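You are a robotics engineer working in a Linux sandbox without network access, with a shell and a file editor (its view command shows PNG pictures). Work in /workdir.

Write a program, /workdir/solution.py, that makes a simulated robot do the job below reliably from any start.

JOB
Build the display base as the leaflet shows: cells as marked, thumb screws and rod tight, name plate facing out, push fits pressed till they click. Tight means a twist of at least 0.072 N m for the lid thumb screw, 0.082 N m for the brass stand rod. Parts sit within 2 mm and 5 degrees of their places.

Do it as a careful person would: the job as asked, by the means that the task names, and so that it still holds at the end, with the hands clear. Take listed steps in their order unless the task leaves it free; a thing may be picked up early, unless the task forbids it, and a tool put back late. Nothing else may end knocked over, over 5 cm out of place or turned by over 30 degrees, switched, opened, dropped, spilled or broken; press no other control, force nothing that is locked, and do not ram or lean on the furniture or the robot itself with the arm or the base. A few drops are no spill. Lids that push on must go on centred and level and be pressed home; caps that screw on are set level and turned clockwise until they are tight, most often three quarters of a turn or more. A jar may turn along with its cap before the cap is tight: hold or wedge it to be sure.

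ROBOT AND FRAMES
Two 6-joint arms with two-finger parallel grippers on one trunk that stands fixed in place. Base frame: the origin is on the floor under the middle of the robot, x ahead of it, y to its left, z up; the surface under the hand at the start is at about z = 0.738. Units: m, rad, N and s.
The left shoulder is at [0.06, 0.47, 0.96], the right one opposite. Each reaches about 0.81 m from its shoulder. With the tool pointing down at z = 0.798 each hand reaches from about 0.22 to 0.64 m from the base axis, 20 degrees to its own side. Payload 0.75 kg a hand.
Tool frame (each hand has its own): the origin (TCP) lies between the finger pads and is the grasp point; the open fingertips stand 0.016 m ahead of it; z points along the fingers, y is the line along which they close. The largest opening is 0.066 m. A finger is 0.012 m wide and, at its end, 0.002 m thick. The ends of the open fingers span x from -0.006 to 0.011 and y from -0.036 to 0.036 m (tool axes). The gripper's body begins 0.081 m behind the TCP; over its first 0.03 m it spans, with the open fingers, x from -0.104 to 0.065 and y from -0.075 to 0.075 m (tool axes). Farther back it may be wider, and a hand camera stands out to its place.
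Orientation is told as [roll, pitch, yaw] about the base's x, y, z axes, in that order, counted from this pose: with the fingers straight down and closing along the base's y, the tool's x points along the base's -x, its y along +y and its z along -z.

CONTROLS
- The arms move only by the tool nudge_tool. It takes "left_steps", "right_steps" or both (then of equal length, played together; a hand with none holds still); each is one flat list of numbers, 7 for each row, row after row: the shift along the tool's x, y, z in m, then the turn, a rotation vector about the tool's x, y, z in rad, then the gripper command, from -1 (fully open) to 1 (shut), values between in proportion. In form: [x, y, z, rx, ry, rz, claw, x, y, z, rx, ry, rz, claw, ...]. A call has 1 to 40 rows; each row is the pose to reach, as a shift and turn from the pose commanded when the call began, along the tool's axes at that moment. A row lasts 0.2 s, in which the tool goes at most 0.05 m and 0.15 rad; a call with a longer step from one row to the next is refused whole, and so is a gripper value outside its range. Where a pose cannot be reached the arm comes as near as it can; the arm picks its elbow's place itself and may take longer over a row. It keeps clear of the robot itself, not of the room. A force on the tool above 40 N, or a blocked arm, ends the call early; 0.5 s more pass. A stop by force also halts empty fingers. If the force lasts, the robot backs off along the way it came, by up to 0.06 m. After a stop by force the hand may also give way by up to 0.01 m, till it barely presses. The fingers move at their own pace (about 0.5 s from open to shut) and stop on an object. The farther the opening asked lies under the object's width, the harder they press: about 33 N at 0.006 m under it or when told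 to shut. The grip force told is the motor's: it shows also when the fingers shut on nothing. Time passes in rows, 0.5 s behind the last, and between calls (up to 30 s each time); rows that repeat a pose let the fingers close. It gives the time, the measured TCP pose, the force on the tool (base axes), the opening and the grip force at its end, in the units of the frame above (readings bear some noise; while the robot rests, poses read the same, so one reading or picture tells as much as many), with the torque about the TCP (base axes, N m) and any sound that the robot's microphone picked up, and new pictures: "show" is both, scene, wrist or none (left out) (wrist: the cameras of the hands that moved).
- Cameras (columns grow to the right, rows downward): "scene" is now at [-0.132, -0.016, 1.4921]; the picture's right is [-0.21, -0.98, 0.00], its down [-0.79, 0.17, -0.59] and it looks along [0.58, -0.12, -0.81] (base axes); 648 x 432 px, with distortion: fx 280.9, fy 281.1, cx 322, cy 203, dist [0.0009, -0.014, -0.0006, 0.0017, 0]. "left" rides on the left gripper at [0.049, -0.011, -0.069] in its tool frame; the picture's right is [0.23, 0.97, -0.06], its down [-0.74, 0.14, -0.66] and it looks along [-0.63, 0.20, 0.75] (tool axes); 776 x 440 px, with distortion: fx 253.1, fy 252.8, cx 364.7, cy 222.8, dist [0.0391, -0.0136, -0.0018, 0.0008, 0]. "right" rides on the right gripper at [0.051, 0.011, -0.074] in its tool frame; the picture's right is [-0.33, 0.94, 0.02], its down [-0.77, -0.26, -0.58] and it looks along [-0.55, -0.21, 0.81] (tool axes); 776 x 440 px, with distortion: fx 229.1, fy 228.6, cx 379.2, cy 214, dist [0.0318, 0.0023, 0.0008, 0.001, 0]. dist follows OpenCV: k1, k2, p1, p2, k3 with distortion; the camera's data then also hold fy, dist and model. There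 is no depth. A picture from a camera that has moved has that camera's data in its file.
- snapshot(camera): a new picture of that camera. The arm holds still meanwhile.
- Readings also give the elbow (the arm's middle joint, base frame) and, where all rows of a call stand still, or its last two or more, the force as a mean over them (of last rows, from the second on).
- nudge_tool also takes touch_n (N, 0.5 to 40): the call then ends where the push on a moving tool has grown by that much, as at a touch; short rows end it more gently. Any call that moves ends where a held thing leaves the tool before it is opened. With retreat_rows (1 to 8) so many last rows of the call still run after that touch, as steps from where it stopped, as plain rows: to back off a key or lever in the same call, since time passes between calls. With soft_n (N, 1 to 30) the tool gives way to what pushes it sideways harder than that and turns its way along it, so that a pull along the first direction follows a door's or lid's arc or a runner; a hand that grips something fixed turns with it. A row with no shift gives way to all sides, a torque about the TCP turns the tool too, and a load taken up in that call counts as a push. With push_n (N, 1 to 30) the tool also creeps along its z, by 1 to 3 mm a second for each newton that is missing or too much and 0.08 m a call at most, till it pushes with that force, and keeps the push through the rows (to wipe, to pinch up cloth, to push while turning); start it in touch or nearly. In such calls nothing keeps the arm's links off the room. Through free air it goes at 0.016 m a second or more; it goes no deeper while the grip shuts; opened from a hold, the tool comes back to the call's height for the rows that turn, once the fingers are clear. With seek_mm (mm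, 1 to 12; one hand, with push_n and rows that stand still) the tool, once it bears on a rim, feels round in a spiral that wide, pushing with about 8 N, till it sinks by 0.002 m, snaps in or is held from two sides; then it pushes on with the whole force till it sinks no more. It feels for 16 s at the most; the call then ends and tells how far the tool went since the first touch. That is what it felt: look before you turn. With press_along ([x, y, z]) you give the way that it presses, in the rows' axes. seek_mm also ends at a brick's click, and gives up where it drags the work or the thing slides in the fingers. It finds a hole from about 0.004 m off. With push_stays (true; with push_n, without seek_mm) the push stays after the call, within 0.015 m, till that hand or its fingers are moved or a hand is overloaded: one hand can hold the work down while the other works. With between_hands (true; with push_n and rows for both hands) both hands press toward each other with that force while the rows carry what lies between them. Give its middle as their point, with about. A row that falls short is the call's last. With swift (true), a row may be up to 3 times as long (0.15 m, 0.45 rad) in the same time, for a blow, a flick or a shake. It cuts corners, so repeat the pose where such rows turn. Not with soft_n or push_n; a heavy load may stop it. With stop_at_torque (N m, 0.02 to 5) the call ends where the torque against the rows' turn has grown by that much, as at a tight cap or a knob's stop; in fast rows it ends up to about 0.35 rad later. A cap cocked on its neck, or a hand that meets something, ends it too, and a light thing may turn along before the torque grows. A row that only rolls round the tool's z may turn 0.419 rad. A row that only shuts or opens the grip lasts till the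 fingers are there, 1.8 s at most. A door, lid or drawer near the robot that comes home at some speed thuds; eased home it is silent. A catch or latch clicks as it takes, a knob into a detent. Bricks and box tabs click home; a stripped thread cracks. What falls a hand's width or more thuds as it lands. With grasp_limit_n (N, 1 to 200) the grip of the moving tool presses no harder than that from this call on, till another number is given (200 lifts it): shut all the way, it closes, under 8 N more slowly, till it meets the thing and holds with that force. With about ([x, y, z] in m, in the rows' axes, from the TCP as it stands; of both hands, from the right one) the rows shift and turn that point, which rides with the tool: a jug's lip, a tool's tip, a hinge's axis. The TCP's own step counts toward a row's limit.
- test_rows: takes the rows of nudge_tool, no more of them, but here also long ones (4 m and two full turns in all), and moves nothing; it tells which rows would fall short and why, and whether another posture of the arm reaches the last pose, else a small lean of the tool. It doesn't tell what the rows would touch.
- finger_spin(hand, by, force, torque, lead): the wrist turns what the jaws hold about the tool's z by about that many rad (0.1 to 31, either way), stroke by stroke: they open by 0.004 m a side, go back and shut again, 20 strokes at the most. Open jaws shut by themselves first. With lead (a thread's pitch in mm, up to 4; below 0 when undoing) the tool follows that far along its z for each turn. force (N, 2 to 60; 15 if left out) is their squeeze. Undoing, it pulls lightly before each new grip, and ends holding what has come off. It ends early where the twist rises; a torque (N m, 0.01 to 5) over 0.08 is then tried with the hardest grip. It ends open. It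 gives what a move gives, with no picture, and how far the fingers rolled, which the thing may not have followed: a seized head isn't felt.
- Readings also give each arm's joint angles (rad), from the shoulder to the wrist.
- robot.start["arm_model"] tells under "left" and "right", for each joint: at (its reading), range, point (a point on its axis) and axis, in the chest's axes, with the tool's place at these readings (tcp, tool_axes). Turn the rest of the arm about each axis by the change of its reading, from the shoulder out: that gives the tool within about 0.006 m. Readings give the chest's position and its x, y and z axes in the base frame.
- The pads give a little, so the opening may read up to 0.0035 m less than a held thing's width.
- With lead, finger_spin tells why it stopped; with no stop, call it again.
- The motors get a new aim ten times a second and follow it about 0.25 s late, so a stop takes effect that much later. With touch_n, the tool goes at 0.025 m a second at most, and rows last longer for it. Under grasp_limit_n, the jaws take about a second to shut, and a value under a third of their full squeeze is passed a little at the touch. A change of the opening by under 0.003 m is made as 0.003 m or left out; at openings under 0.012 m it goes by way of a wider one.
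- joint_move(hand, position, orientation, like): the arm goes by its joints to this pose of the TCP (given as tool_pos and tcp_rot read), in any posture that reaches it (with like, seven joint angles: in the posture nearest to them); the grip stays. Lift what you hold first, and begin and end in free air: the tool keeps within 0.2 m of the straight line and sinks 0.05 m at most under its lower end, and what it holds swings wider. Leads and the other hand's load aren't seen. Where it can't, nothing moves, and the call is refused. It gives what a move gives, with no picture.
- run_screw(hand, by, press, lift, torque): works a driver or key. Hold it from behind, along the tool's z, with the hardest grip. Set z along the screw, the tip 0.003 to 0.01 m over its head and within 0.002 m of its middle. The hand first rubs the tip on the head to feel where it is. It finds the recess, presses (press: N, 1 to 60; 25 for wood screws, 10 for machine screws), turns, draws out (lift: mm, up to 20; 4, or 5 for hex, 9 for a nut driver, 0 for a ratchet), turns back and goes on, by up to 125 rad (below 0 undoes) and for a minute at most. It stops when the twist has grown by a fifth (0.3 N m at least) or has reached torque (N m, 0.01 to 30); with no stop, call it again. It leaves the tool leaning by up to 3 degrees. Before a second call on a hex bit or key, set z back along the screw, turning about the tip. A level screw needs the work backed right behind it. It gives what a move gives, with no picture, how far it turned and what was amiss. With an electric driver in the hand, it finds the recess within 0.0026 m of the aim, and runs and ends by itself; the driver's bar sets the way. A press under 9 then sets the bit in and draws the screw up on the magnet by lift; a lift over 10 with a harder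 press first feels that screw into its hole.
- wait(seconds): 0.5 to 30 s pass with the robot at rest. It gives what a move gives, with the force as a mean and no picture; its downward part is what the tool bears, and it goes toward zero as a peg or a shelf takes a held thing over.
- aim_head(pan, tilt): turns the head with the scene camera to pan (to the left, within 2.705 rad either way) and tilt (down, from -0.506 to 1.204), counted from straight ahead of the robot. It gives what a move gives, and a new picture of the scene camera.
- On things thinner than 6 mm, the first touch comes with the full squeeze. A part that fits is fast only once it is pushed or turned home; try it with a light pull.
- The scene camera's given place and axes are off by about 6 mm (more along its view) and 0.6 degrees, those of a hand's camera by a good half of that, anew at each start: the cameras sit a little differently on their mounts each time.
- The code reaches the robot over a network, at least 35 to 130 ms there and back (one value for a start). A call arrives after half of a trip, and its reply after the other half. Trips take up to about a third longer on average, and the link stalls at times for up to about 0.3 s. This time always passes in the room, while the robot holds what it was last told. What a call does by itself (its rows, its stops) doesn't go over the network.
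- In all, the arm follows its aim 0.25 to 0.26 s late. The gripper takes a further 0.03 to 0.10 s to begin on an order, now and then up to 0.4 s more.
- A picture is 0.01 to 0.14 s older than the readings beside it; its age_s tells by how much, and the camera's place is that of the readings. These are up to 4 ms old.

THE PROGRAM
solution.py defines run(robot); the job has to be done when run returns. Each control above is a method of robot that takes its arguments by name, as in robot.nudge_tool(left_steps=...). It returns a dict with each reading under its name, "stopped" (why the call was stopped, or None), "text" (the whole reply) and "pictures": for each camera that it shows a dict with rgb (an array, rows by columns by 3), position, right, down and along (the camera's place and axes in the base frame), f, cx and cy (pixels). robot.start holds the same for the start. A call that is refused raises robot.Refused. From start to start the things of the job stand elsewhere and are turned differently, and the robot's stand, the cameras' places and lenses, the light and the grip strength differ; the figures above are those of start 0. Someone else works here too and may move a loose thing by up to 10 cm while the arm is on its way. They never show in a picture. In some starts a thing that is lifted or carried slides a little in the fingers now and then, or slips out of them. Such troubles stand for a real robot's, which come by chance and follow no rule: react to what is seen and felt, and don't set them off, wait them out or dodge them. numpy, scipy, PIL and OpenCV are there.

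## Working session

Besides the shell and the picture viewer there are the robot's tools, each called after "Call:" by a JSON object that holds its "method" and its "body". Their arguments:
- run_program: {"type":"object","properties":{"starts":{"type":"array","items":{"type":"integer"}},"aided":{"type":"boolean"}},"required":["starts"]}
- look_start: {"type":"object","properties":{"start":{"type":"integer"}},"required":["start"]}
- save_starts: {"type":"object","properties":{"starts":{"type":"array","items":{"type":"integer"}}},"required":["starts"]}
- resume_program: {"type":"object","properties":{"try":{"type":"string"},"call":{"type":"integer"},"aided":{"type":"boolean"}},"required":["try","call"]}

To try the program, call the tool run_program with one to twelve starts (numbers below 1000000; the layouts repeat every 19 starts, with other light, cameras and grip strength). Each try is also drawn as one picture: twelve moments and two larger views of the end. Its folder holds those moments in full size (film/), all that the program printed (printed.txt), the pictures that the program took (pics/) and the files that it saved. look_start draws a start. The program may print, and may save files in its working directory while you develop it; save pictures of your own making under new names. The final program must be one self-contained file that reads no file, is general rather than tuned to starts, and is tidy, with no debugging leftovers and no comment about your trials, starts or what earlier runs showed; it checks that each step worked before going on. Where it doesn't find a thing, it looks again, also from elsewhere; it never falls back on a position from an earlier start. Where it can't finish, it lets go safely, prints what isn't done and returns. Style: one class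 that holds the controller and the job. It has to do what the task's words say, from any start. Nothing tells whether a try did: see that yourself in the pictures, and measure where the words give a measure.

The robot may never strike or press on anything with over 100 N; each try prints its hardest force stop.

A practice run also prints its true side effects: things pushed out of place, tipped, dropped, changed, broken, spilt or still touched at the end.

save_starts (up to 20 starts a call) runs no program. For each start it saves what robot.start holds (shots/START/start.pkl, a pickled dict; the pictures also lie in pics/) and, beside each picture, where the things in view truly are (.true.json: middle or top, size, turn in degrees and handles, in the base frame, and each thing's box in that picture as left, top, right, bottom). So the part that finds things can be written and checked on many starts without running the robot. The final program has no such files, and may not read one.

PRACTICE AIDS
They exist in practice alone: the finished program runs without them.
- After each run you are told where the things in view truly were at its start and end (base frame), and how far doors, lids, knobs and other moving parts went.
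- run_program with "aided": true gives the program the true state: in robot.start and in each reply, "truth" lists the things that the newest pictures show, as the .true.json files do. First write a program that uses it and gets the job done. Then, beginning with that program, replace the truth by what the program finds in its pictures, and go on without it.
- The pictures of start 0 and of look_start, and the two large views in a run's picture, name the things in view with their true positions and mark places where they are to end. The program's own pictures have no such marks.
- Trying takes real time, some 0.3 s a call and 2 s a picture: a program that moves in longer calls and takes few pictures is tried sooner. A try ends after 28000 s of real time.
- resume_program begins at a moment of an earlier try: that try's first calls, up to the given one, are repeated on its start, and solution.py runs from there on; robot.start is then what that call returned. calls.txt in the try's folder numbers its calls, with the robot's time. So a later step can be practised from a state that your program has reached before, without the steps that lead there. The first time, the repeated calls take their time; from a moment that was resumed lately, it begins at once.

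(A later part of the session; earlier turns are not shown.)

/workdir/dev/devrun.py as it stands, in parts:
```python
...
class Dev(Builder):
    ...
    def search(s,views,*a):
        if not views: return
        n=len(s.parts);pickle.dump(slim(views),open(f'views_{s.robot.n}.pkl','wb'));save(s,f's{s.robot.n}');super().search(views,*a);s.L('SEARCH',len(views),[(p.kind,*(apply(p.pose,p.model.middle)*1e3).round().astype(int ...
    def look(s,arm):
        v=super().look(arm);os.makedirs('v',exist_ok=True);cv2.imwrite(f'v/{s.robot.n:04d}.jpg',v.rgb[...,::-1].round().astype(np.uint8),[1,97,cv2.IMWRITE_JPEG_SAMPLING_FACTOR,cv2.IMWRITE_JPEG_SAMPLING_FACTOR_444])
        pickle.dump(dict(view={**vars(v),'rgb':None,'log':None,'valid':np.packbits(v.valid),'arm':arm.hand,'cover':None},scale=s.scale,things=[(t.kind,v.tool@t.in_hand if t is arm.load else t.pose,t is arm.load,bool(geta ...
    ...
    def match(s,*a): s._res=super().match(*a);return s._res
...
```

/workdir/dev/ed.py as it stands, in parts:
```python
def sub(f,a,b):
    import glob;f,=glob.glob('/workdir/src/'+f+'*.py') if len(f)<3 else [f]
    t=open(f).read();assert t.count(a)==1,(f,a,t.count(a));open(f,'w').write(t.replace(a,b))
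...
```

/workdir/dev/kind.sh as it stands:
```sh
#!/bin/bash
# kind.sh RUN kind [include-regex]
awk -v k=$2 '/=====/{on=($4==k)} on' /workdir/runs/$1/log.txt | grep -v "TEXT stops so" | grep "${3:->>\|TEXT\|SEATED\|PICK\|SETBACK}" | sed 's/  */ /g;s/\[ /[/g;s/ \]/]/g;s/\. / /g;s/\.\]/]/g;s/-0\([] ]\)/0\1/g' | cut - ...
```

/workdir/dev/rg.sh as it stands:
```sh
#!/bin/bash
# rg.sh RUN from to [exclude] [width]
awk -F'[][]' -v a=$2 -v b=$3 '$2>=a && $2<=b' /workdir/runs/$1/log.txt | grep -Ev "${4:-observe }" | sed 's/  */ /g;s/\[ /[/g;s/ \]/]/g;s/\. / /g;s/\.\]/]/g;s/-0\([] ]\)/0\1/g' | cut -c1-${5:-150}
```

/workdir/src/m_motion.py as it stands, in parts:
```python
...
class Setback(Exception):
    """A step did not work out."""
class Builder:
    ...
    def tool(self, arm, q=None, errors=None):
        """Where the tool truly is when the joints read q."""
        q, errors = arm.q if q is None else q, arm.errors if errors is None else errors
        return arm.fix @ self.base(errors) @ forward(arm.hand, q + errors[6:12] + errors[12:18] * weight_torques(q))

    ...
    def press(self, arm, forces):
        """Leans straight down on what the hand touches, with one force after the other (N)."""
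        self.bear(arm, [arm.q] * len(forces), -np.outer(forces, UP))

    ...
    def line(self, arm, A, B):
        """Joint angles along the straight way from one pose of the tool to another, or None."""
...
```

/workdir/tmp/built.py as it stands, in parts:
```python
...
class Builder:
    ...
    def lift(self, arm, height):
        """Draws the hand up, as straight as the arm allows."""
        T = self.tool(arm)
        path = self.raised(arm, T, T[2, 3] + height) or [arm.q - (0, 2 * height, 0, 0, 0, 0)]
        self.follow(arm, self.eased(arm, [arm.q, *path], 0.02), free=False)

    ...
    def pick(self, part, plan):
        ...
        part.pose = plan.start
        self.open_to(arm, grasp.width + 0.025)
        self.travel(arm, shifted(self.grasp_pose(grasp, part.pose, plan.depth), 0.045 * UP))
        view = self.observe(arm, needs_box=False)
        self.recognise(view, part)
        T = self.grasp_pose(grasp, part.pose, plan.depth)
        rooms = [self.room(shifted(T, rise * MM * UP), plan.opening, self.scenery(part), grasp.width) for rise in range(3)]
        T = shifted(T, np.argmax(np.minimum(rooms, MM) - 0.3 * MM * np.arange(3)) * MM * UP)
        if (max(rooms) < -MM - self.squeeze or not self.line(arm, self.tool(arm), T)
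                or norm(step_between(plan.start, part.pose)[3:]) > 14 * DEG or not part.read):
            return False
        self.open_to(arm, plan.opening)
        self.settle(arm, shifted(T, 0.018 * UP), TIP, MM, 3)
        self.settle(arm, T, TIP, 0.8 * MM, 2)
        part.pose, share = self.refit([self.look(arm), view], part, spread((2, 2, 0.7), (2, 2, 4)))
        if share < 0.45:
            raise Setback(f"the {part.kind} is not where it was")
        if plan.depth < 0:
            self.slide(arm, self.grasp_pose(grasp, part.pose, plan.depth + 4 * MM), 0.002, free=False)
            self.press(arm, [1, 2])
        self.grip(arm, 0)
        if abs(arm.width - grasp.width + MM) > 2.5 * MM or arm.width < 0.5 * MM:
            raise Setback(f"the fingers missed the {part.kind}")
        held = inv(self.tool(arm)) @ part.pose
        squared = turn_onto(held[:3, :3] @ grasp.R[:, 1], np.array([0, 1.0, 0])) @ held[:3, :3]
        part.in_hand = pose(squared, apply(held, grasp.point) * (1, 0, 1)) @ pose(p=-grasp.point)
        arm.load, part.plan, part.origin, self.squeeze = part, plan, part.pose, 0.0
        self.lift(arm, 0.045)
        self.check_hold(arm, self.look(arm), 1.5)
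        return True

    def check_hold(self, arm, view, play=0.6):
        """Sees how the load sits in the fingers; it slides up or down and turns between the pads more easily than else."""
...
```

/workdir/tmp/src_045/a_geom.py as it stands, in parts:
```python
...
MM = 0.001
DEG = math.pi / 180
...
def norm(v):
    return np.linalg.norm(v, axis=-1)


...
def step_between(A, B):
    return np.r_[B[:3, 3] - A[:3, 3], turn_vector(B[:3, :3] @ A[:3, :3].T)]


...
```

```bash
cd /workdir && cat > tmp/lf.py <<'E'
import re,glob,sys,collections
n=collections.Counter()
for f in sorted(glob.glob('/workdir/runs/0[34]*/log.txt')):
    L=open(f).read().split('\n');pick=None
    for i,l in enumerate(L):
        if 'PICK' in l: pick=l
        if pick and re.match(r'\[\d+\] grip 0.0',l) and i+1<len(L) and 'follow' in L[i+1]:
            m=re.search(r'miss \[(.*?)\] F \[(.*?)\]',L[i+1]);v=[float(x) for x in m.group(1).split()]
            k=pick.split()[2];n[k]+=1
            if v[2]<-5: print(f.split('/')[3],re.sub(' +',' ',pick)[:110],'|',v[:3],m.group(2))
            pick=None
print(n)
E
python tmp/lf.py; bash dev/rg.sh 045_start106 600 640 'observe' 170 | tail -45;  bash dev/rg.sh 045_start107 190 215 'observe' 170
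```

```text
034_start27 [720] PICK rod right cost 2.11 True [ 0. 0. 46.7] 9.0 tilt [-52, -52] at [-321. 45.3 1.5] | [0.6, -0.1, -5.2]  2.1  3.5 -4.3
034_start30 [418] PICK lamp right cost 0.01 True [0. 0. 9.3] 6.0 tilt [-1, 0] at [58.2 18.9 34.5] | [-2.9, -5.5, -13.4]   2.    3.8 -13.2
036_start35 [603] PICK lamp right cost 0.27 True [0. 0. 9.8] 6.0 tilt [-15, -15] at [-46.5 25.3 33.9] | [3.6, -8.8, -31.3]   4.8   4.9 -15. 
039_start46 [704] PICK rod right cost 2.18 True [ 0. 0. 60.7] 9.0 tilt [-53, -52] at [-323.3 46.9 2.4] | [1.0, 0.8, -5.4]  0.2  1.1 -4.6
040_start63 [170] PICK rod right cost 2.48 True [ 0. 0. 78.8] 9.0 tilt [-53, -52] at [-319.1 47.4 2.1] | [-0.0, -0.5, -6.4]  4.   5.1 -4.3
045_start103 [553] PICK rod right cost 2.16 True [ 0. 0. 46.6] 9.0 tilt [-53, -52] at [-322.6 46.5 1.5] | [4.3, -5.4, -44.3]  17.9  24.9 -15. 
Counter({'plate': 185, 'screw': 177, 'cell': 118, 'lamp': 115, 'lid': 83, 'rod': 68, 'board': 46, 'flasher': 43, 'mount': 41, 'cap': 36})
[602] follow r 6 to [-45 28.7 90.1] miss [0.2 0.1 0 0.1 0 0.1] F [1 0.2 -3.8]
[603] grip 50.0 -> 49.6 0.0
[604] fit lamp 1.00 32 [0.9 -0.5 0.5 3 4.6 0] crop 106
[604] SEATED True [0.1 0 2.7] tilt 5.5 TRUE [-47.8 28.4 45] yaw -34.0 tilt 8 box [0.437, -0.093] -97.0
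[604] POKE lamp
[605] follow r 25 to [-41.1 23.5 84.5] miss [0 0.5 -3.7 0.1 -0.1 0] F [3.6 5 0.6]
[607] follow r 4 to [-40.4 22.5 69.9] miss [1 -0.9 -2.4 -0.2 -0.3 0.2] F [-7.7 -8 0.4]
[608] follow r 2 to [-41.1 23 72.8] miss [0.2 -0.4 0.5 -0.1 -0.2 -0.2] F [3.5 2.8 -2.4]
[609] follow r 4 to [-42.4 23 66.9] miss [-1.1 -0.4 2.7 0.1 0.4 -0.1] F [2.4 3.4 4.2]
[610] >> press_home 6 [-44 27.5 50.2] w 12.8 F [-8 -7.5 9.3]
[611] TEXT heard: snap
[611] >> press_home 9 [-43.2 25.4 47.9] w 12.9 F [-7.5 -7.5 10.9]
[612] >> press 1 [-43.2 25.1 48] w 12.9 F [0.3 1.2 3.4]
[613] follow r 6 to [-43.1 22.1 97.2] miss [-0.8 0.6 3 0.4 0.4 0] F [9.7 9.8 -1.5]
[613] ===== 9 lamp t 1708 sim 1298
[613] PICK lamp left cost 1.66 True [0 0 9.3] 6.0 tilt [-38, -45] at [-337.4 -137.5 1.4]
[614] follow r 32 to [437.2 -155.9 282.8] miss [-0.9 0.9 -0.2 -0.1 0.1 0] F [3.5 -0.6 1.3]
[615] follow l 18 to [-336.7 -137.9 67] miss [-1.3 0.4 0.9 -0.1 -0.1 0.1] F [-1.5 4.5 1.4]
[616] fit lamp 0.85 33 [2.1 -0.9 -0.1 0 0.1 -0.1] crop 107
[617] follow l 6 to [-332.4 -138.9 38.8] miss [0.9 0.3 -0.1 0.3 0 -0.1] F [-2.5 2.9 2.1]
[618] follow l 1 to [-332.5 -139.2 38.9] miss [0.7 0 -0.4 0 -0.3 0] F [0.7 0.3 -1.8]
[619] follow l 5 to [-332.7 -137.5 21.2] miss [0.6 1.7 0.2 0.1 0 -0.1] F [-2 1.9 1.7]
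[620] follow l 1 to [-333.2 -139.6 20.5] miss [0.1 -0.4 -0.7 -0.3 -0.1 -0.2] F [1.9 -2.8 -2.5]
[621] fit lamp 0.86 68 [0.3 -0.3 -1.1 0.5 2.7 -0.1] crop 108
[622] grip 0.0 -> 15.5 33.0
[623] follow l 7 to [-333.1 -139.4 65.2] miss [0.1 0 -0.4 0.2 -0.2 0.3] F [1 -0.4 -3.8]
[624] held lamp 0.84 45 [-0.5 -0.2 0.4 -0.2 -5 0.2] crop 109
[624] SETBACK the left arm can't reach that far travel<insert<place<build
[624] ENTERED False [-389.7 -164.1 13.1 0.6 0.4 116.8] TRUE [-339.2 -142.4 55] yaw -145.0 tilt 0 box [0.437, -0.093] -97.0
[625] follow l 6 to [-333 -139.5 100.3] miss [0.1 -0.1 0.1 -0.2 0.1 0] F [0 -0.4 -4]
[626] follow l 7 to [-334.1 -140.3 60.8] miss [-0.6 -0.8 -0.1 0 0 0.5] F [-0.9 -0.4 1.9]
[627] held lamp 0.82 45 [-0.1 0 -0.1 -0.2 -1.3 0.2] crop 110
[628] follow l 4 to [-334 -139.6 45.2] miss [-0.5 -0.1 -0.6 0 0.3 0.3] F [0.1 -0.8 2.5]
[629] follow l 7 to [-332.6 -137.9 21.7] miss [0.9 1.6 2.3 0.5 -0.4 -0.1] F [-1 0.5 8]
[630] >> press 0 [-387.4 -162.9 -30.5 -5.2 -1.8 116.4] w 15.5 F [-0.5 1.3 1.1] 
[631] grip 21.8 -> 21.4 0.0
[632] follow l 6 to [-330.7 -136.6 55.8] miss [1 1.1 -0.4 0 0 0.1] F [0.5 -0.3 -3.6]
[633] follow l 13 to [-336.5 -153 145.2] miss [-0.4 -0.9 -1 -0.2 0.3 -0.1] F [3.6 -2.4 -1.5]
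[635] follow l 28 to [-298.4 -123.7 137.6] miss [-0.3 0.3 -0.1 0.1 -0.2 0.2] F [-3.7 3.7 0.4]
[637] follow l 18 to [-324.8 -173.1 138] miss [-0.2 0.1 -0.9 0.2 0.1 -0.1] F [1.8 -2.8 -0.8]
[638] SEARCH 3 [('lamp', -336, -137, 9)]
[638] ===== 9 lamp t 1744 sim 1348
[638] PICK lamp left cost 0.71 False [0 0 9.3] 6.0 tilt [0, 0] at [-335.5 -136.8 0.1]
[639] follow l 24 to [-333 -133.6 64.3] miss [0.8 0 -0.4 0 0 0] F [-3.6 2.7 1.7]
[640] fit lamp 1.00 32 [0 0.2 0 0 0 0] crop 111
[190] >> press 1 [-0.2 0.4 -0.4 0.1 -0.5 0] w 16.0 F [-1 -1.6 -3] FAST
[190] ENTERED True [-0.2 0.4 -0.4 0.1 -0.5 0] TRUE [39.1 0 29] yaw -93.0 tilt 0 box [0.468, -0.091] -93.0
[191] grip 22.0 -> 21.8 0.0
[192] follow r 6 to [43.7 -13.4 74] miss [-0.4 0.3 -1.5 -0.1 -0.2 -0.2] F [0.2 1.6 -3]
[192] ===== 4 flasher t 615 sim 430
[192] PICK flasher right cost 0.58 True [0 0 4.8] 0.5 tilt [-15, -15] at [-143.2 -80.1 -0.1]
[193] follow r 22 to [-142.6 -79.7 63.7] miss [0.1 0.5 -2.2 0.1 -0.1 0.1] F [0.5 2.1 1.9]
[194] fit flasher 0.01 80 [-0.3 -0.6 0 0 0 -0.2] crop 34
[194] MOVED flasher [49.8 -33.2 -1 -1 -0.4 -0.1]
[195] follow r 8 to [-93.9 -111.9 36.7] miss [-0.7 0.9 -1.1 0.3 0.1 0.1] F [5.9 8.1 -2.1]
[196] follow r 1 to [-93.5 -113 37.7] miss [-0.3 -0.2 1.1 -0.2 -0.1 -0.1] F [-2.7 -4.6 -0.4]
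[197] follow r 5 to [-96.1 -111.8 25.9] miss [-3 1 6 0 0.5 -0.2] F [0.6 -1.2 12.4]
[198] follow r 3 to [-96.3 -111.6 25.8] miss [-3.2 1.2 6 0.1 0.6 -0.2] F [0.5 -0.4 15.6]
[199] fit flasher 0.58 128 [-0.1 -0.1 -0.2 0 0.1 -0.4] crop 35
[200] grip 0.0 -> 0.0 23.4
[200] SETBACK the fingers missed the flasher pick<fetch<place<build
[201] >> press 0 [-98.2 -112.7 9.8] w 0.0 F [-0.9 -0.9 6.2]
[202] grip 6.0 -> 6.1 0.0
[203] follow r 7 to [-97.5 -111.6 65.2] miss [-0.1 0.3 -1.6 0 -0.1 0.1] F [0.5 1 -3.4]
[204] follow r 23 to [-84.7 -153.1 131.8] miss [-0.2 0.4 -1.3 0.1 0.1 0.1] F [3.9 7.1 -1.7]
[206] follow r 18 to [-108.1 -139 132.8] miss [-0.7 -0.3 -0.5 -0.1 -0.1 -0.1] F [-4 -9 -0.2]
[208] follow r 29 to [-59.7 -87.6 133.6] miss [-0.7 0 -1 0.2 0.1 0.1] F [7.5 7.7 -0.9]
[209] SEARCH 3 [('flasher', -92, -111, 4)]
[209] ===== 4 flasher t 662 sim 466
[209] PICK flasher right cost 0.25 True [0 0 4.8] 2.0 tilt [1, 0] at [-91.7 -110.8 -0.7]
[210] follow r 24 to [-97 -111.1 62.9] miss [-1.4 0.9 -0.4 0.1 0.1 -0.1] F [-5.8 -9.1 0.9]
[211] fit flasher 1.00 79 [0.1 0.1 0 0 0.2 -0.2] crop 36
[212] follow r 6 to [-96.7 -111.8 36.9] miss [-0.9 0.7 0.6 0.3 0.1 0.1] F [0.1 1.5 1.8]
[213] follow r 1 to [-96.2 -112.2 37.3] miss [-0.4 0.2 0.4 0 0.1 -0.1] F [1.6 3.7 -0.4]
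[214] follow r 5 to [-94.8 -112.7 17] miss [0.9 -0.3 -1.3 -0.1 -0.4 0] F [-1.3 -1.9 2.1]
[215] follow r 1 to [-98.2 -111.1 18.4] miss [-2.4 1.4 1.4 0.3 0.5 0] F [3.9 5.8 -1.2]
```

```bash
cd /workdir && PYTHONPATH=dev python - <<'E'
from ed import *
sub('p','''        if (max(rooms) < -MM - self.squeeze or not self.line(arm, self.tool(arm), T)
                or norm(step_between(plan.start, part.pose)[3:]) > 14 * DEG or not part.read):
''','''        shift, angle = norm(step_between(plan.start, part.pose).reshape(2, 3))
        if (max(rooms) < -MM - self.squeeze or not self.line(arm, self.tool(arm), T)
                or shift > 0.025 or angle > 14 * DEG or not part.read):
''')
sub('p','''        arm.load, part.plan, part.origin, self.squeeze = part, plan, part.pose, 0.0
        self.lift(arm, 0.045)
        self.check_hold(arm, self.look(arm), 1.5)
        return True
''','''        if not self.draw_out(arm):
            raise Setback(f"the {part.kind} is stuck")
        arm.load, part.plan, part.origin, self.squeeze = part, plan, part.pose, 0.0
        self.check_hold(arm, self.look(arm), 1.5)
        return True

    def draw_out(self, arm):
        """Tries to lift what the fingers have gripped; where it jams askew, it is eased back and tried anew."""
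        top = self.tool(arm)[2, 3] + 0.045
        for _ in range(3):
            self.lift(arm, top - self.tool(arm)[2, 3])
            if self.tool(arm)[2, 3] > top - 0.012:
                return True
            self.press(arm, [2, 0])
        return False
''')
E
grep -n '^def norm' -A3 src/a_geom.py; grep -n -A6 '^def step_between' src/a_geom.py; sed -n 1,95p dev/devrun.py | cut -c1-220 | head -100
```

```text
49:def norm(v):
50-    return np.linalg.norm(v, axis=-1)
51-
52-
92:def step_between(A, B):
93-    return np.r_[B[:3, 3] - A[:3, 3], turn_vector(B[:3, :3] @ A[:3, :3].T)]
94-
95-
96-# ---------------------------------------------------------------- arms
97-
98-HANDS = ("left", "right")
from hooks import *
m=module(os.path.abspath('built.py'));globals().update({k:v for k,v in vars(m).items() if k[0]!='_'})
U=np.array([1e3,1e3,1e3,57.3,57.3,57.3]);np.set_printoptions(precision=1)
sys.path.insert(0,'/workdir');from mont import mont
CROPS=[];T0=time.time()
def slim(views): return [Record(**{**{k:x for k,x in vars(v).items() if k not in('grid','depth','stuff','marks')},'rgb':v.rgb.round().astype(np.uint8),'log':None,'arm':v.arm.hand}) for v in views]
def crop(v,c,half,things=(),others=(),size=300,gamma=1,label=''):
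    u=project(v,c);h=half*v.f[0]/apply(inv(v.pose),c)[2];k=size/(2*h);R=-np.eye(2)
    A=np.c_[k*R,size/2-k*R@u]
    im=cv2.warpAffine(v.rgb[...,::-1].astype(np.float32),A,(size,size),flags=cv2.INTER_CUBIC)
    im=(255*(im.clip(0,255)/255)**gamma).astype(np.uint8)
    for th,col in zip((things,others),((0,255,0),(255,255,0))):
      if th:
        for p in visible_edges(v,th,others if th is things else things,max(1.2,8/k)).pixel@A[:,:2].T+A[:,2]: cv2.circle(im,tuple(int(round(x*8)) for x in p),4,col,-1,cv2.LINE_AA,3)
    cv2.putText(im,label,(3,13),0,.45,(0,255,255),1)
    return im
def dump(im,name):
    os.makedirs('crops',exist_ok=True);cv2.imwrite(f'crops/{len(CROPS):03d}_{name}.jpg',im);CROPS.append(name)
NAME={'lid':'base lid','plate':'name plate','cell':'battery cell','board':'dimmer board','flasher':'flasher module','screw':'lid thumb screw','cap':'dimmer cap','lamp':'uplight lamp','rod':'brass stand rod','mount':'hull
class Dev(Builder):
    def L(s,*a): log(f'[{s.robot.n}]',*[round(float(x),2) if isinstance(x,float) else x for x in a])
    def twist(s,arm,*a):
        r=super().twist(arm,*a);p=s.in_work;s.L('NOTE',float((p.pose-s.goal(p.step))[2,3]*1e3),'%.3f'%r,'tip z %.1f'%(apply(s.tool(arm),TIP)[2]*1e3),s.tr(p));return r
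    def recognise(s,view,part):
        P=part.pose;M=pose(p=part.model.middle);super().recognise(view,part);d=step_between(P@M,part.pose@M)*U
        if norm(d[:3])>3: s.L('MOVED',part.kind,d)
    def tr(s,part):
        T=[t for t in getattr(s.robot,'seen',[]) if 'centre' in t];box=[t for t in T if t['name']=='display base box'];T=[t for t in T if t['name']==NAME[part.kind]]
        if not(T and box): return ''
        box=box[0];t=min(T,key=lambda t:norm(np.array(t['centre'])-apply(s.kit@part.pose,part.model.middle)));K=pose(rz(box['yaw']*DEG),(*box['centre'][:2],box['foot_top_z'][0]))
        return f"TRUE {apply(inv(K),t['centre'])*1e3} yaw {t['yaw']} tilt {t['tilt']} box {box['centre'][:2]} {box['yaw']}"
    def st(s,n,arm):
        p=arm.load
        if p and p.plan.final: s.L('>>',n,step_between(s.goal(p.plan.step)@p.plan.twin,s.tool(arm)@p.in_hand)*U,'w %.1f'%(arm.width*1e3),'F',arm.wrench[:3],'FAST'*p.fast)
        else: s.L('>>',n,apply(s.tool(arm),TIP)*1e3,'w %.1f'%(arm.width*1e3),'F',arm.wrench[:3])
    def follow(s,arm,path,**kw):
        q0=arm.q
        try: super().follow(arm,path,**kw)
        finally:
            with open('joints.pkl','ab') as f: pickle.dump(dict(n=s.robot.n,hand=arm.hand,q0=q0,before=[q0,*path][-2],goal=path[-1],q=arm.q,aim=arm.aim,rows=len(path),free=kw.get('free',True),astray=arm.astray,load=arm.l
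            s.L('follow',arm.hand[0],len(path),'to',s.tool(arm)[:3,3]*1e3,'miss',step_between(s.tool(arm,path[-1]),s.tool(arm))*U,'F',arm.wrench[:3])
    def bear(s,arm,path,forces,*a,**kw):
        try: super().bear(arm,path,forces,*a,**kw)
        finally: s.st(sys._getframe(1).f_code.co_name+' %.0f'%-np.array(forces)[-1][2],arm)
    def lower(s,arm,*a): s.st('above',arm);super().lower(arm,*a);s.st('lowered',arm)
    def grip(s,arm,w): super().grip(arm,w);s.L('grip %.1f -> %.1f'%(w*1e3,arm.width*1e3),s.robot.last[arm.hand+'_grip_force'])
    def pick(s,part,plan):
        s.L('PICK',part.kind,plan.arm.hand,'cost',float(plan.cost),plan.final,plan.grasp.point*1e3,float(plan.depth*1e3),'tilt',[round(math.asin(s.grasp_pose(plan.grasp,S,0)[2,0])/DEG) for S in (plan.start,plan.end)],'at
    def insert(s,arm): save(s);super().insert(arm)
    def seated(s,views,part):
        r=super().seated(views,part);G=s.goal(part.step);s.L('SEATED',r,step_between(G,part.pose)[:3]*1e3,'tilt %.1f'%(math.acos(min(1,G[:3,2]@part.pose[:3,2]))/DEG),s.tr(part));return r
    def say(s,e): s.L('SETBACK',e,'<'.join(f.name for f in traceback.extract_tb(e.__traceback__)[::-1] if 'built' in f.filename))
    def poke(s,part): s.L('POKE',part.kind);return super().poke(part)
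    def swing(s,part):
        save(s);a,arc=super().swing(part);s.L('SWING',a.hand,len(arc)*5,'tilt',round(math.asin(arc[0][2,0])/DEG),'z',round(arc[0][2,3]*1e3));return a,arc
    def place(s,step):
        s.L('=====',[x is step for x in s.steps].index(True),step.kind,'t %.0f'%(time.time()-T0),'sim %.0f'%s.robot.last['clock']);save(s);super().place(step)
    def search(s,views,*a):
        if not views: return
        n=len(s.parts);pickle.dump(slim(views),open(f'views_{s.robot.n}.pkl','wb'));save(s,f's{s.robot.n}');super().search(views,*a);s.L('SEARCH',len(views),[(p.kind,*(apply(p.pose,p.model.middle)*1e3).round().astype(int
    def look(s,arm):
        v=super().look(arm);os.makedirs('v',exist_ok=True);cv2.imwrite(f'v/{s.robot.n:04d}.jpg',v.rgb[...,::-1].round().astype(np.uint8),[1,97,cv2.IMWRITE_JPEG_SAMPLING_FACTOR,cv2.IMWRITE_JPEG_SAMPLING_FACTOR_444])
        pickle.dump(dict(view={**vars(v),'rgb':None,'log':None,'valid':np.packbits(v.valid),'arm':arm.hand,'cover':None},scale=s.scale,things=[(t.kind,v.tool@t.in_hand if t is arm.load else t.pose,t is arm.load,bool(geta
    def calibrate(s,arm,view):
        A=s.tool(arm);g=super().calibrate(arm,view);s.L('calib',g,step_between(A,s.tool(arm))*U,'scale %.4f'%s.scale);return g
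    def refit(s,views,thing,*a):
        T,share=super().refit(views,thing,*a);M=pose(p=thing.model.middle);d=step_between(thing.pose@M,T@M);held=thing is views[0].arm.load
        if held: R=views[0].tool[:3,:3].T;d=np.r_[R@d[:3],R@d[3:]]
        s.L('held' if held else 'fit',thing.kind,'%.2f'%share,s._res.count,d*U,'crop',len(CROPS))
        dump(crop(views[0],(T@M)[:3,3],max(.028,.6*norm(thing.model.high-thing.model.low)),[(thing.model,T)],s.scenery(thing),340,.8,f'{len(CROPS)} [{s.robot.n}] {thing.kind} {share:.2f}'),thing.kind)
        return T,share
    def track(s,view,group,*a):
        P=group[0].pose;A=view.tool;r=super().track(view,group,*a);s.L('observe',group[0].kind,'%.2f'%r.share,r.count,(step_between(P,group[0].pose)*U)[[0,1,5]],(step_between(A,view.tool)*U)[2:5]);return r
    def find_again(s,*a): P=s.box.pose;r=super().find_again(*a);s.L('AGAIN',r,(step_between(P,s.box.pose)*U)[[0,1,5]]);return r
    def entered(s,arm):
        r=super().entered(arm);p=arm.load;s.L('ENTERED',r,step_between(s.goal(p.plan.step)@p.plan.twin,s.tool(arm)@p.in_hand)*U,s.tr(p));return r
    def match(s,*a): s._res=super().match(*a);return s._res
    def listen(s,reply):
        x=[l for l in reply.get('text','').splitlines() if l[:5] not in ('left_','left ','right','chest','clock','head ','taken','stops') and 'pic' not in l.lower()]
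        if x and hasattr(s,'kit'): s.L('TEXT',' | '.join(x)[:300])
        return super().listen(reply)
    def read_marks(s,views):
        super().read_marks(views);s.L('MARKS',[round(x.place[0,2]) for x in s.steps[:3]])
    def lettering(s,*a):
        r=super().lettering(*a);s.L('LETTERS',a[-1],'%.3f %.3f'%tuple(r));return r
    def send(s,arm,*a,**k):
        try: super().send(arm,*a,**k)
        finally:
            with open('sends.pkl','ab') as f: pickle.dump(dict(n=s.robot.n,hand=arm.hand,q=arm.q,aim=arm.aim,wrench=arm.wrench,astray=arm.astray,by=[sys._getframe(i).f_code.co_name for i in (1,3)]),f)
    def read_plate(s,plate): super().read_plate(plate);s.L('PLATE text faces',-plate.pose[:3,1],'up',plate.pose[:3,2])
    def route(s,part,goal):
        t=time.process_time();r=super().route(part,goal)
        if not r or time.process_time()-t>5: s.L('ROUTE',part.kind,bool(r),'cpu %.0f'%(time.process_time()-t))
        if not r: save(s,f'r{s.robot.n}')
        return r
```

Call:
{"method": "run_program", "body": {"starts": [109,110,111,112,113,114,115,116], "aided": true}}

```text
start 109: the program ran to its end; ended at 1939 s after 885 calls; force stops 0; side effects: none; picture: runs/046_start109/film.png
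truly, at the start (base frame, m): base lid middle [0.513, -0.302, 0.752], turned 77.0 degrees; name plate middle [0.384, -0.322, 0.755], turned 77.0 degrees; battery cell middle [0.319, 0.164, 0.75], turned -66.0 degrees; battery cell middle [0.45, 0.06, 0.752], turned -60.0 degrees; battery cell middle [0.33, 0.031, 0.75], turned 163.0 degrees; dimmer board middle [0.365, 0.236, 0.759], turned 109.0 degrees; flasher module middle [0.414, 0.274, 0.748], turned -61.0 degrees; lid thumb screw middle [0.432, -0.409, 0.751], turned -80.0 degrees; lid thumb screw middle [0.325, -0.365, 0.751], turned 58.0 degrees; dimmer cap middle [0.344, -0.291, 0.751], turned 126.0 degrees; uplight lamp middle [0.411, -0.268, 0.753], turned -16.0 degrees; uplight lamp middle [0.472, 0.103, 0.753], turned -53.0 degrees; brass stand rod middle [0.534, 0.22, 0.809], turned 8.0 degrees; hull mount middle [0.61, 0.062, 0.748], turned -32.0 degrees; display base box middle [0.469, -0.099, 0.76], turned -90.0 degrees; display base board middle [0.45, -0.1, 0.752], turned -90.0 degrees
truly, at the end (base frame, m): base lid middle [0.46, -0.101, 0.779], turned -88.0 degrees; name plate middle [0.421, -0.067, 0.787], turned -88.0 degrees; lid thumb screw middle [0.464, -0.179, 0.776], turned -51.0 degrees; lid thumb screw middle [0.457, -0.023, 0.776], turned 176.0 degrees; dimmer cap middle [0.447, -0.145, 0.785], turned -162.0 degrees; uplight lamp middle [0.489, -0.05, 0.785], turned -46.0 degrees; uplight lamp middle [0.493, -0.149, 0.786], turned -102.0 degrees; brass stand rod middle [0.461, -0.101, 0.828], turned 30.0 degrees; hull mount middle [0.461, -0.101, 0.896], turned -71.0 degrees; yellow duster middle [0.41, -0.679, 0.754], its own corners [[0.488, -0.614, 0.736], [0.505, -0.725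, 0.736], [0.394, -0.638, 0.775], [0.353, -0.569, 0.736]], 23% lying open
calls 885 real 2476 wall 2213 cpu 199 failed [] undone [] setbacks 4

start 110: the program ran to its end; ended at 1820 s after 805 calls; force stops 0; side effects: none; picture: runs/046_start110/film.png
truly, at the start (base frame, m): base lid middle [0.565, -0.319, 0.76], turned -128.0 degrees; name plate middle [0.382, -0.236, 0.763], turned 88.0 degrees; battery cell middle [0.527, 0.202, 0.758], turned 176.0 degrees; battery cell middle [0.417, 0.286, 0.758], turned -59.0 degrees; battery cell middle [0.514, 0.383, 0.75], turned 3.0 degrees; dimmer board middle [0.619, 0.373, 0.762], turned 95.0 degrees; flasher module middle [0.413, 0.345, 0.756], turned 8.0 degrees; lid thumb screw middle [0.426, -0.244, 0.759], turned 65.0 degrees; lid thumb screw middle [0.538, -0.133, 0.759], turned 60.0 degrees; dimmer cap middle [0.422, -0.292, 0.759], turned 46.0 degrees; uplight lamp middle [0.405, 0.229, 0.761], turned 137.0 degrees; uplight lamp middle [0.363, -0.294, 0.761], turned -49.0 degrees; brass stand rod middle [0.595, 0.295, 0.816], turned -95.0 degrees; hull mount middle [0.627, 0.056, 0.764], turned -91.0 degrees; display base box middle [0.522, -0.02, 0.767], turned -95.0 degrees; display base board middle [0.504, -0.019, 0.76], turned -95.0 degrees
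truly, at the end (base frame, m): base lid middle [0.508, -0.023, 0.787], turned -88.0 degrees; name plate middle [0.47, 0.01, 0.794], turned -88.0 degrees; dimmer board middle [0.621, 0.372, 0.758], turned 94.0 degrees; flasher module middle [0.412, 0.337, 0.756], turned 8.0 degrees; lid thumb screw middle [0.511, -0.099, 0.783], turned 137.0 degrees; lid thumb screw middle [0.505, 0.053, 0.783], turned 63.0 degrees; dimmer cap middle [0.419, -0.3, 0.759], turned 45.0 degrees; uplight lamp middle [0.536, 0.027, 0.794], turned -178.0 degrees; uplight lamp middle [0.54, -0.07, 0.793], turned 34.0 degrees; brass stand rod middle [0.508, -0.023, 0.834], turned -173.0 degrees; hull mount middle [0.508, -0.023, 0.901], turned -95.0 degrees; yellow duster middle [0.413, -0.593, 0.762], its own corners [[0.497, -0.535, 0.744], [0.504, -0.647, 0.744], [0.401, -0.55, 0.783], [0.367, -0.478, 0.745]], 23% lying open
calls 805 real 2510 wall 2263 cpu 182 failed ['board'] undone [] setbacks 10

start 111: the program ran to its end; ended at 1744 s after 823 calls; force stops 0; side effects: none; picture: runs/046_start111/film.png
truly, at the start (base frame, m): base lid middle [0.545, -0.311, 0.756], turned -82.0 degrees; name plate middle [0.356, -0.321, 0.759], turned 86.0 degrees; battery cell middle [0.389, 0.297, 0.754], turned -159.0 degrees; battery cell middle [0.584, 0.294, 0.754], turned 71.0 degrees; battery cell middle [0.394, 0.099, 0.755], turned -40.0 degrees; dimmer board middle [0.517, 0.164, 0.763], turned -168.0 degrees; flasher module middle [0.489, 0.273, 0.752], turned -179.0 degrees; lid thumb screw middle [0.318, -0.103, 0.755], turned 141.0 degrees; lid thumb screw middle [0.423, -0.303, 0.755], turned 170.0 degrees; dimmer cap middle [0.525, 0.328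, 0.746], turned 22.0 degrees; uplight lamp middle [0.422, -0.401, 0.757], turned -124.0 degrees; uplight lamp middle [0.34, -0.219, 0.757], turned 121.0 degrees; brass stand rod middle [0.527, 0.26, 0.815], turned -89.0 degrees; hull mount middle [0.626, 0.15, 0.751], turned 118.0 degrees; display base box middle [0.483, -0.08, 0.764], turned -89.0 degrees; display base board middle [0.463, -0.08, 0.756], turned -89.0 degrees
truly, at the end (base frame, m): base lid middle [0.471, -0.076, 0.784], turned -93.0 degrees; name plate middle [0.434, -0.038, 0.792], turned -93.0 degrees; lid thumb screw middle [0.475, 0.004, 0.78], turned -174.0 degrees; lid thumb screw middle [0.468, -0.157, 0.78], turned -132.0 degrees; dimmer cap middle [0.453, -0.121, 0.79], turned 50.0 degrees; uplight lamp middle [0.5, -0.129, 0.791], turned -116.0 degrees; uplight lamp middle [0.505, -0.027, 0.791], turned 56.0 degrees; brass stand rod middle [0.471, -0.076, 0.834], turned 15.0 degrees; hull mount middle [0.471, -0.076, 0.905], turned 76.0 degrees; yellow duster middle [0.428, -0.66, 0.757], its own corners [[0.506, -0.594, 0.739], [0.523, -0.705, 0.739], [0.412, -0.619, 0.778], [0.371, -0.551, 0.74]], 23% lying open
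calls 823 real 2261 wall 2067 cpu 141 failed [] undone [] setbacks 2

start 112: the program ran to its end; ended at 1764 s after 821 calls; force stops 0; side effects: none; picture: runs/046_start112/film.png
truly, at the start (base frame, m): base lid middle [0.52, -0.345, 0.76], turned -86.0 degrees; name plate middle [0.363, -0.371, 0.763], turned 94.0 degrees; battery cell middle [0.432, 0.144, 0.758], turned -20.0 degrees; battery cell middle [0.405, 0.069, 0.761], turned -1.0 degrees; battery cell middle [0.291, 0.215, 0.758], turned -116.0 degrees; dimmer board middle [0.484, 0.274, 0.766], turned -114.0 degrees; flasher module middle [0.313, 0.104, 0.756], turned 38.0 degrees; lid thumb screw middle [0.393, -0.323, 0.759], turned 148.0 degrees; lid thumb screw middle [0.34, -0.312, 0.759], turned 109.0 degrees; dimmer cap middle [0.332, 0.224, 0.759], turned -164.0 degrees; uplight lamp middle [0.337, -0.352, 0.762], turned 22.0 degrees; uplight lamp middle [0.409, -0.384, 0.762], turned 159.0 degrees; brass stand rod middle [0.487, 0.213, 0.819], turned -86.0 degrees; hull mount middle [0.574, 0.011, 0.765], turned 120.0 degrees; display base box middle [0.462, -0.125, 0.768], turned -86.0 degrees; display base board middle [0.443, -0.126, 0.76], turned -86.0 degrees
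truly, at the end (base frame, m): base lid middle [0.456, -0.124, 0.788], turned -87.0 degrees; name plate middle [0.416, -0.09, 0.796], turned -87.0 degrees; lid thumb screw middle [0.461, -0.204, 0.785], turned -33.0 degrees; lid thumb screw middle [0.453, -0.044, 0.785], turned -159.0 degrees; dimmer cap middle [0.443, -0.17, 0.794], turned 176.0 degrees; uplight lamp middle [0.49, -0.173, 0.795], turned 68.0 degrees; uplight lamp middle [0.485, -0.072, 0.795], turned -62.0 degrees; brass stand rod middle [0.457, -0.124, 0.838], turned 63.0 degrees; hull mount middle [0.457, -0.124, 0.908], turned 133.0 degrees; yellow duster middle [0.44, -0.708, 0.762], its own corners [[0.514, -0.637, 0.744], [0.538, -0.747, 0.744], [0.422, -0.667, 0.783], [0.377, -0.601, 0.744]], 23% lying open
calls 821 real 2399 wall 2190 cpu 156 failed [] undone [] setbacks 0

start 113: the program ran to its end; ended at 1786 s after 867 calls; force stops 0; side effects: none; picture: runs/046_start113/film.png
truly, at the start (base frame, m): base lid middle [0.55, -0.299, 0.755], turned -81.0 degrees; name plate middle [0.374, -0.355, 0.758], turned 86.0 degrees; battery cell middle [0.308, 0.151, 0.753], turned -80.0 degrees; battery cell middle [0.302, 0.237, 0.753], turned 166.0 degrees; battery cell middle [0.465, 0.19, 0.753], turned -31.0 degrees; dimmer board middle [0.375, 0.248, 0.762], turned 33.0 degrees; flasher module middle [0.501, 0.287, 0.752], turned 166.0 degrees; lid thumb screw middle [0.342, -0.209, 0.754], turned 168.0 degrees; lid thumb screw middle [0.461, -0.365, 0.754], turned -32.0 degrees; dimmer cap middle [0.321, 0.033, 0.754], turned -21.0 degrees; uplight lamp middle [0.355, -0.295, 0.757], turned -162.0 degrees; uplight lamp middle [0.485, -0.402, 0.757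], turned -167.0 degrees; brass stand rod middle [0.479, 0.241, 0.812], turned -104.0 degrees; hull mount middle [0.516, 0.152, 0.76], turned -67.0 degrees; display base box middle [0.47, -0.087, 0.763], turned -83.0 degrees; display base board middle [0.451, -0.089, 0.755], turned -83.0 degrees
truly, at the end (base frame, m): base lid middle [0.461, -0.09, 0.783], turned -81.0 degrees; name plate middle [0.419, -0.061, 0.79], turned -81.0 degrees; lid thumb screw middle [0.474, -0.166, 0.779], turned -22.0 degrees; dimmer cap middle [0.454, -0.135, 0.788], turned -53.0 degrees; uplight lamp middle [0.499, -0.133, 0.789], turned -160.0 degrees; uplight lamp middle [0.483, -0.037, 0.789], turned -118.0 degrees; brass stand rod middle [0.462, -0.09, 0.831], turned 145.0 degrees; hull mount middle [0.462, -0.09, 0.898], turned -127.0 degrees; yellow duster middle [0.474, -0.67, 0.757], its own corners [[0.545, -0.597, 0.739], [0.574, -0.705, 0.739], [0.454, -0.63, 0.778], [0.406, -0.567, 0.74]], 23% lying open
calls 867 real 2450 wall 2231 cpu 165 failed [] undone [] setbacks 3

start 114: the program ran to its end; ended at 1737 s after 790 calls; force stops 0; side effects: none; picture: runs/046_start114/film.png
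truly, at the start (base frame, m): base lid middle [0.566, -0.283, 0.755], turned 95.0 degrees; name plate middle [0.368, -0.329, 0.758], turned 82.0 degrees; battery cell middle [0.412, 0.286, 0.753], turned 133.0 degrees; battery cell middle [0.491, 0.169, 0.753], turned -112.0 degrees; battery cell middle [0.453, 0.076, 0.754], turned -96.0 degrees; dimmer board middle [0.397, 0.209, 0.77], turned 6.0 degrees; flasher module middle [0.321, 0.22, 0.752], turned -106.0 degrees; lid thumb screw middle [0.426, -0.347, 0.754], turned 75.0 degrees; lid thumb screw middle [0.388, -0.277, 0.754], turned 176.0 degrees; dimmer cap middle [0.36, -0.229, 0.754], turned 39.0 degrees; uplight lamp middle [0.389, -0.205, 0.757], turned 86.0 degrees; uplight lamp middle [0.344, 0.143, 0.757], turned -126.0 degrees; brass stand rod middle [0.516, 0.249, 0.814], turned 123.0 degrees; hull mount middle [0.584, 0.249, 0.76], turned -144.0 degrees; display base box middle [0.488, -0.09, 0.763], turned -86.0 degrees; display base board middle [0.469, -0.091, 0.755], turned -86.0 degrees
truly, at the end (base frame, m): base lid middle [0.478, -0.098, 0.784], turned -80.0 degrees; name plate middle [0.433, -0.069, 0.792], turned -81.0 degrees; lid thumb screw middle [0.491, -0.177, 0.78], turned 134.0 degrees; lid thumb screw middle [0.465, -0.019, 0.78], turned -108.0 degrees; dimmer cap middle [0.47, -0.145, 0.789], turned 60.0 degrees; uplight lamp middle [0.5, -0.042, 0.79], turned 60.0 degrees; uplight lamp middle [0.517, -0.143, 0.79], turned 179.0 degrees; brass stand rod middle [0.478, -0.098, 0.834], turned 114.0 degrees; hull mount middle [0.478, -0.098, 0.903], turned -91.0 degrees; yellow duster middle [0.461, -0.673, 0.757], its own corners [[0.536, -0.603, 0.739], [0.559,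 -0.713, 0.739], [0.443, -0.632, 0.778], [0.399, -0.566, 0.739]], 23% lying open
calls 790 real 2530 wall 2345 cpu 146 failed [] undone [] setbacks 0

start 115: the program ran to its end; ended at 1710 s after 819 calls; force stops 0; side effects: none; picture: runs/046_start115/film.png
truly, at the start (base frame, m): base lid middle [0.526, -0.435, 0.752], turned -28.0 degrees; name plate middle [0.393, -0.345, 0.755], turned 89.0 degrees; battery cell middle [0.3, 0.183, 0.75], turned 81.0 degrees; battery cell middle [0.328, 0.039, 0.75], turned 40.0 degrees; battery cell middle [0.504, 0.157, 0.75], turned -6.0 degrees; dimmer board middle [0.415, 0.124, 0.764], turned 174.0 degrees; flasher module middle [0.458, 0.201, 0.748], turned -162.0 degrees; lid thumb screw middle [0.403, -0.234, 0.751], turned 10.0 degrees; lid thumb screw middle [0.449, 0.037, 0.751], turned 66.0 degrees; dimmer cap middle [0.348, -0.278, 0.75], turned -39.0 degrees; uplight lamp middle [0.39, 0.225, 0.753], turned -26.0 degrees; uplight lamp middle [0.422, -0.309, 0.753], turned -29.0 degrees; brass stand rod middle [0.486, 0.216, 0.809], turned -72.0 degrees; hull mount middle [0.573, 0.148, 0.756], turned -174.0 degrees; display base box middle [0.484, -0.115, 0.76], turned -86.0 degrees; display base board middle [0.464, -0.117, 0.752], turned -86.0 degrees
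truly, at the end (base frame, m): base lid middle [0.48, -0.118, 0.78], turned -85.0 degrees; name plate middle [0.438, -0.084, 0.788], turned -85.0 degrees; lid thumb screw middle [0.487, -0.198, 0.776], turned -34.0 degrees; lid thumb screw middle [0.473, -0.037, 0.776], turned 167.0 degrees; dimmer cap middle [0.468, -0.164, 0.786], turned -43.0 degrees; uplight lamp middle [0.515, -0.166, 0.787], turned -103.0 degrees; uplight lamp middle [0.507, -0.064, 0.787], turned -5.0 degrees; brass stand rod middle [0.48, -0.118, 0.831], turned 64.0 degrees; hull mount middle [0.48, -0.118, 0.901], turned -129.0 degrees; yellow duster middle [0.459, -0.698, 0.753], its own corners [[0.533, -0.628, 0.735], [0.557, -0.738, 0.735], [0.441, -0.657, 0.774], [0.396, -0.591, 0.735]], 23% lying open
calls 819 real 2350 wall 2146 cpu 149 failed [] undone [] setbacks 0

start 116: the program ran to its end; ended at 1723 s after 850 calls; force stops 0; side effects: none; picture: runs/046_start116/film.png
truly, at the start (base frame, m): base lid middle [0.473, -0.264, 0.752], turned 83.0 degrees; name plate middle [0.3, -0.295, 0.755], turned 76.0 degrees; battery cell middle [0.484, 0.189, 0.751], turned -78.0 degrees; battery cell middle [0.315, -0.172, 0.751], turned 9.0 degrees; battery cell middle [0.283, 0.22, 0.751], turned -80.0 degrees; dimmer board middle [0.345, 0.21, 0.765], turned -165.0 degrees; flasher module middle [0.46, 0.311, 0.749], turned -179.0 degrees; lid thumb screw middle [0.395, -0.247, 0.751], turned -31.0 degrees; lid thumb screw middle [0.298, -0.235, 0.751], turned 99.0 degrees; dimmer cap middle [0.416, 0.296, 0.751], turned 100.0 degrees; uplight lamp middle [0.423, -0.4, 0.754], turned -128.0 degrees; uplight lamp middle [0.357, -0.243, 0.754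], turned -92.0 degrees; brass stand rod middle [0.474, 0.271, 0.809], turned -89.0 degrees; hull mount middle [0.544, -0.078, 0.757], turned -19.0 degrees; display base box middle [0.434, -0.055, 0.76], turned -89.0 degrees; display base board middle [0.416, -0.056, 0.752], turned -89.0 degrees
truly, at the end (base frame, m): base lid middle [0.431, -0.053, 0.78], turned -88.0 degrees; name plate middle [0.393, -0.019, 0.787], turned -88.0 degrees; lid thumb screw middle [0.434, -0.13, 0.776], turned 52.0 degrees; lid thumb screw middle [0.428, 0.024, 0.776], turned -24.0 degrees; dimmer cap middle [0.418, -0.097, 0.785], turned 119.0 degrees; uplight lamp middle [0.459, -0.002, 0.786], turned -37.0 degrees; uplight lamp middle [0.463, -0.1, 0.786], turned -79.0 degrees; brass stand rod middle [0.431, -0.053, 0.828], turned -134.0 degrees; hull mount middle [0.431, -0.053, 0.895], turned -6.0 degrees; yellow duster middle [0.384, -0.636, 0.754], its own corners [[0.461, -0.57, 0.736], [0.48, -0.68, 0.736], [0.367, -0.595, 0.775], [0.326, -0.527, 0.737]], 23% lying open
calls 850 real 2295 wall 2099 cpu 160 failed [] undone [] setbacks 2
```

```bash
cd /workdir && grep -H 'SETBACK\|AGAIN' runs/046_*/log.txt | sed 's|runs/046_start||; s|/log.txt||' | cut -c1-190; bash dev/kind.sh 046_start110 board 'PICK\|ROUTE\|SEARCH\|SETBACK\|MOVED\|REPLAN' 170 | head -50; grep -m1 SEARCH runs/046_start110/log.txt; ls runs/046_start110 | grep state_r
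```

```text
109:[49] SETBACK the right arm was stopped in row 6 (right hand): the held thing left the tool; the commanded pose is now the measured one halted<send<follow<lift<draw_out<pick<fetch<place<b
109:[123] SETBACK the right arm was stopped in row 6 (right hand): the held thing left the tool; the commanded pose is now the measured one halted<send<follow<lift<draw_out<pick<fetch<place<
109:[710] SETBACK the left arm was stopped in row 5 (left hand): the held thing left the tool; the commanded pose is now the measured one halted<send<follow<travel<insert<place<build
109:[730] SETBACK the left arm was stopped in row 7 (left hand): the held thing left the tool; the commanded pose is now the measured one halted<send<follow<lift<draw_out<pick<fetch<place<bu
110:[137] SETBACK no board is found that a hand can take fetch<place<build
110:[146] SETBACK no board is found that a hand can take fetch<place<build
110:[155] SETBACK no board is found that a hand can take fetch<place<build
110:[164] SETBACK no board is found that a hand can take fetch<place<build
110:[173] SETBACK no board is found that a hand can take fetch<place<build
110:[182] SETBACK no board is found that a hand can take fetch<place<build
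110:[191] SETBACK no board is found that a hand can take fetch<place<build
110:[200] SETBACK no board is found that a hand can take fetch<place<build
110:[209] SETBACK no board is found that a hand can take fetch<place<build
110:[504] SETBACK the left arm can't reach that far travel<insert<place<build
111:[358] SETBACK the left arm was stopped in row 9 (left hand): the held thing left the tool; the commanded pose is now the measured one halted<send<bear<rub<drag_in<thread_in<insert<place<
111:[695] SETBACK the left arm can't reach that far bear<rub<wiggle<thread_in<insert<place<build
113:[346] SETBACK the left arm was stopped in row 11 (left hand): the held thing left the tool; the commanded pose is now the measured one halted<send<bear<rub<drag_in<thread_in<insert<place
113:[598] SETBACK the fingers missed the plate pick<fetch<place<build
113:[618] SETBACK the fingers missed the plate pick<fetch<place<build
116:[52] SETBACK the right arm can't reach that far slide<settle<insert<place<build
116:[599] SETBACK the right arm was stopped in row 7 (right hand): the held thing left the tool; the commanded pose is now the measured one halted<send<follow<lift<draw_out<pick<fetch<place<
[137] ROUTE board False cpu 2
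[137] SETBACK no board is found that a hand can take fetch<place<build
[146] SEARCH 3 [('board', -400, 66, 7)]
[146] ROUTE board False cpu 1
[146] SETBACK no board is found that a hand can take fetch<place<build
[155] SEARCH 3 [('board', -401, 65, 11)]
[155] ROUTE board False cpu 1
[155] SETBACK no board is found that a hand can take fetch<place<build
[164] SEARCH 3 [('board', -400, 65, 12)]
[164] ROUTE board False cpu 2
[164] SETBACK no board is found that a hand can take fetch<place<build
[173] SEARCH 3 [('board', -401, 65, 11)]
[173] ROUTE board False cpu 2
[173] SETBACK no board is found that a hand can take fetch<place<build
[182] SEARCH 3 [('board', -400, 65, 11)]
[182] ROUTE board False cpu 2
[182] SETBACK no board is found that a hand can take fetch<place<build
[191] SEARCH 3 [('board', -400, 65, 10)]
[191] ROUTE board False cpu 2
[191] SETBACK no board is found that a hand can take fetch<place<build
[200] SEARCH 3 [('board', -401, 65, 10)]
[200] ROUTE board False cpu 1
[200] SETBACK no board is found that a hand can take fetch<place<build
[209] SEARCH 3 [('board', -401, 65, 11)]
[209] ROUTE board False cpu 1
[209] SETBACK no board is found that a hand can take fetch<place<build
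[42] SEARCH 18 [('lid', 295, 67, 8), ('board', -401, 64, 11), ('mount', -85, 99, 13), ('rod', -321, 46, 65), ('cell', -223, -14, 6), ('cell', -298, -130, 7), ('cell', -403, -42, -2), ('flasher', -357, -139, 5), ('cap', 280, -78, 8), ('lamp', 286, -137, 9), ('lamp', -239, -138, 10), ('screw', 232, -78, 7), ('screw', 112, 25, 7), ('plate', 227, -119, 13)]
state_r137.pkl
state_r146.pkl
state_r155.pkl
state_r164.pkl
state_r173.pkl
state_r182.pkl
state_r191.pkl
state_r200.pkl
state_r209.pkl
```

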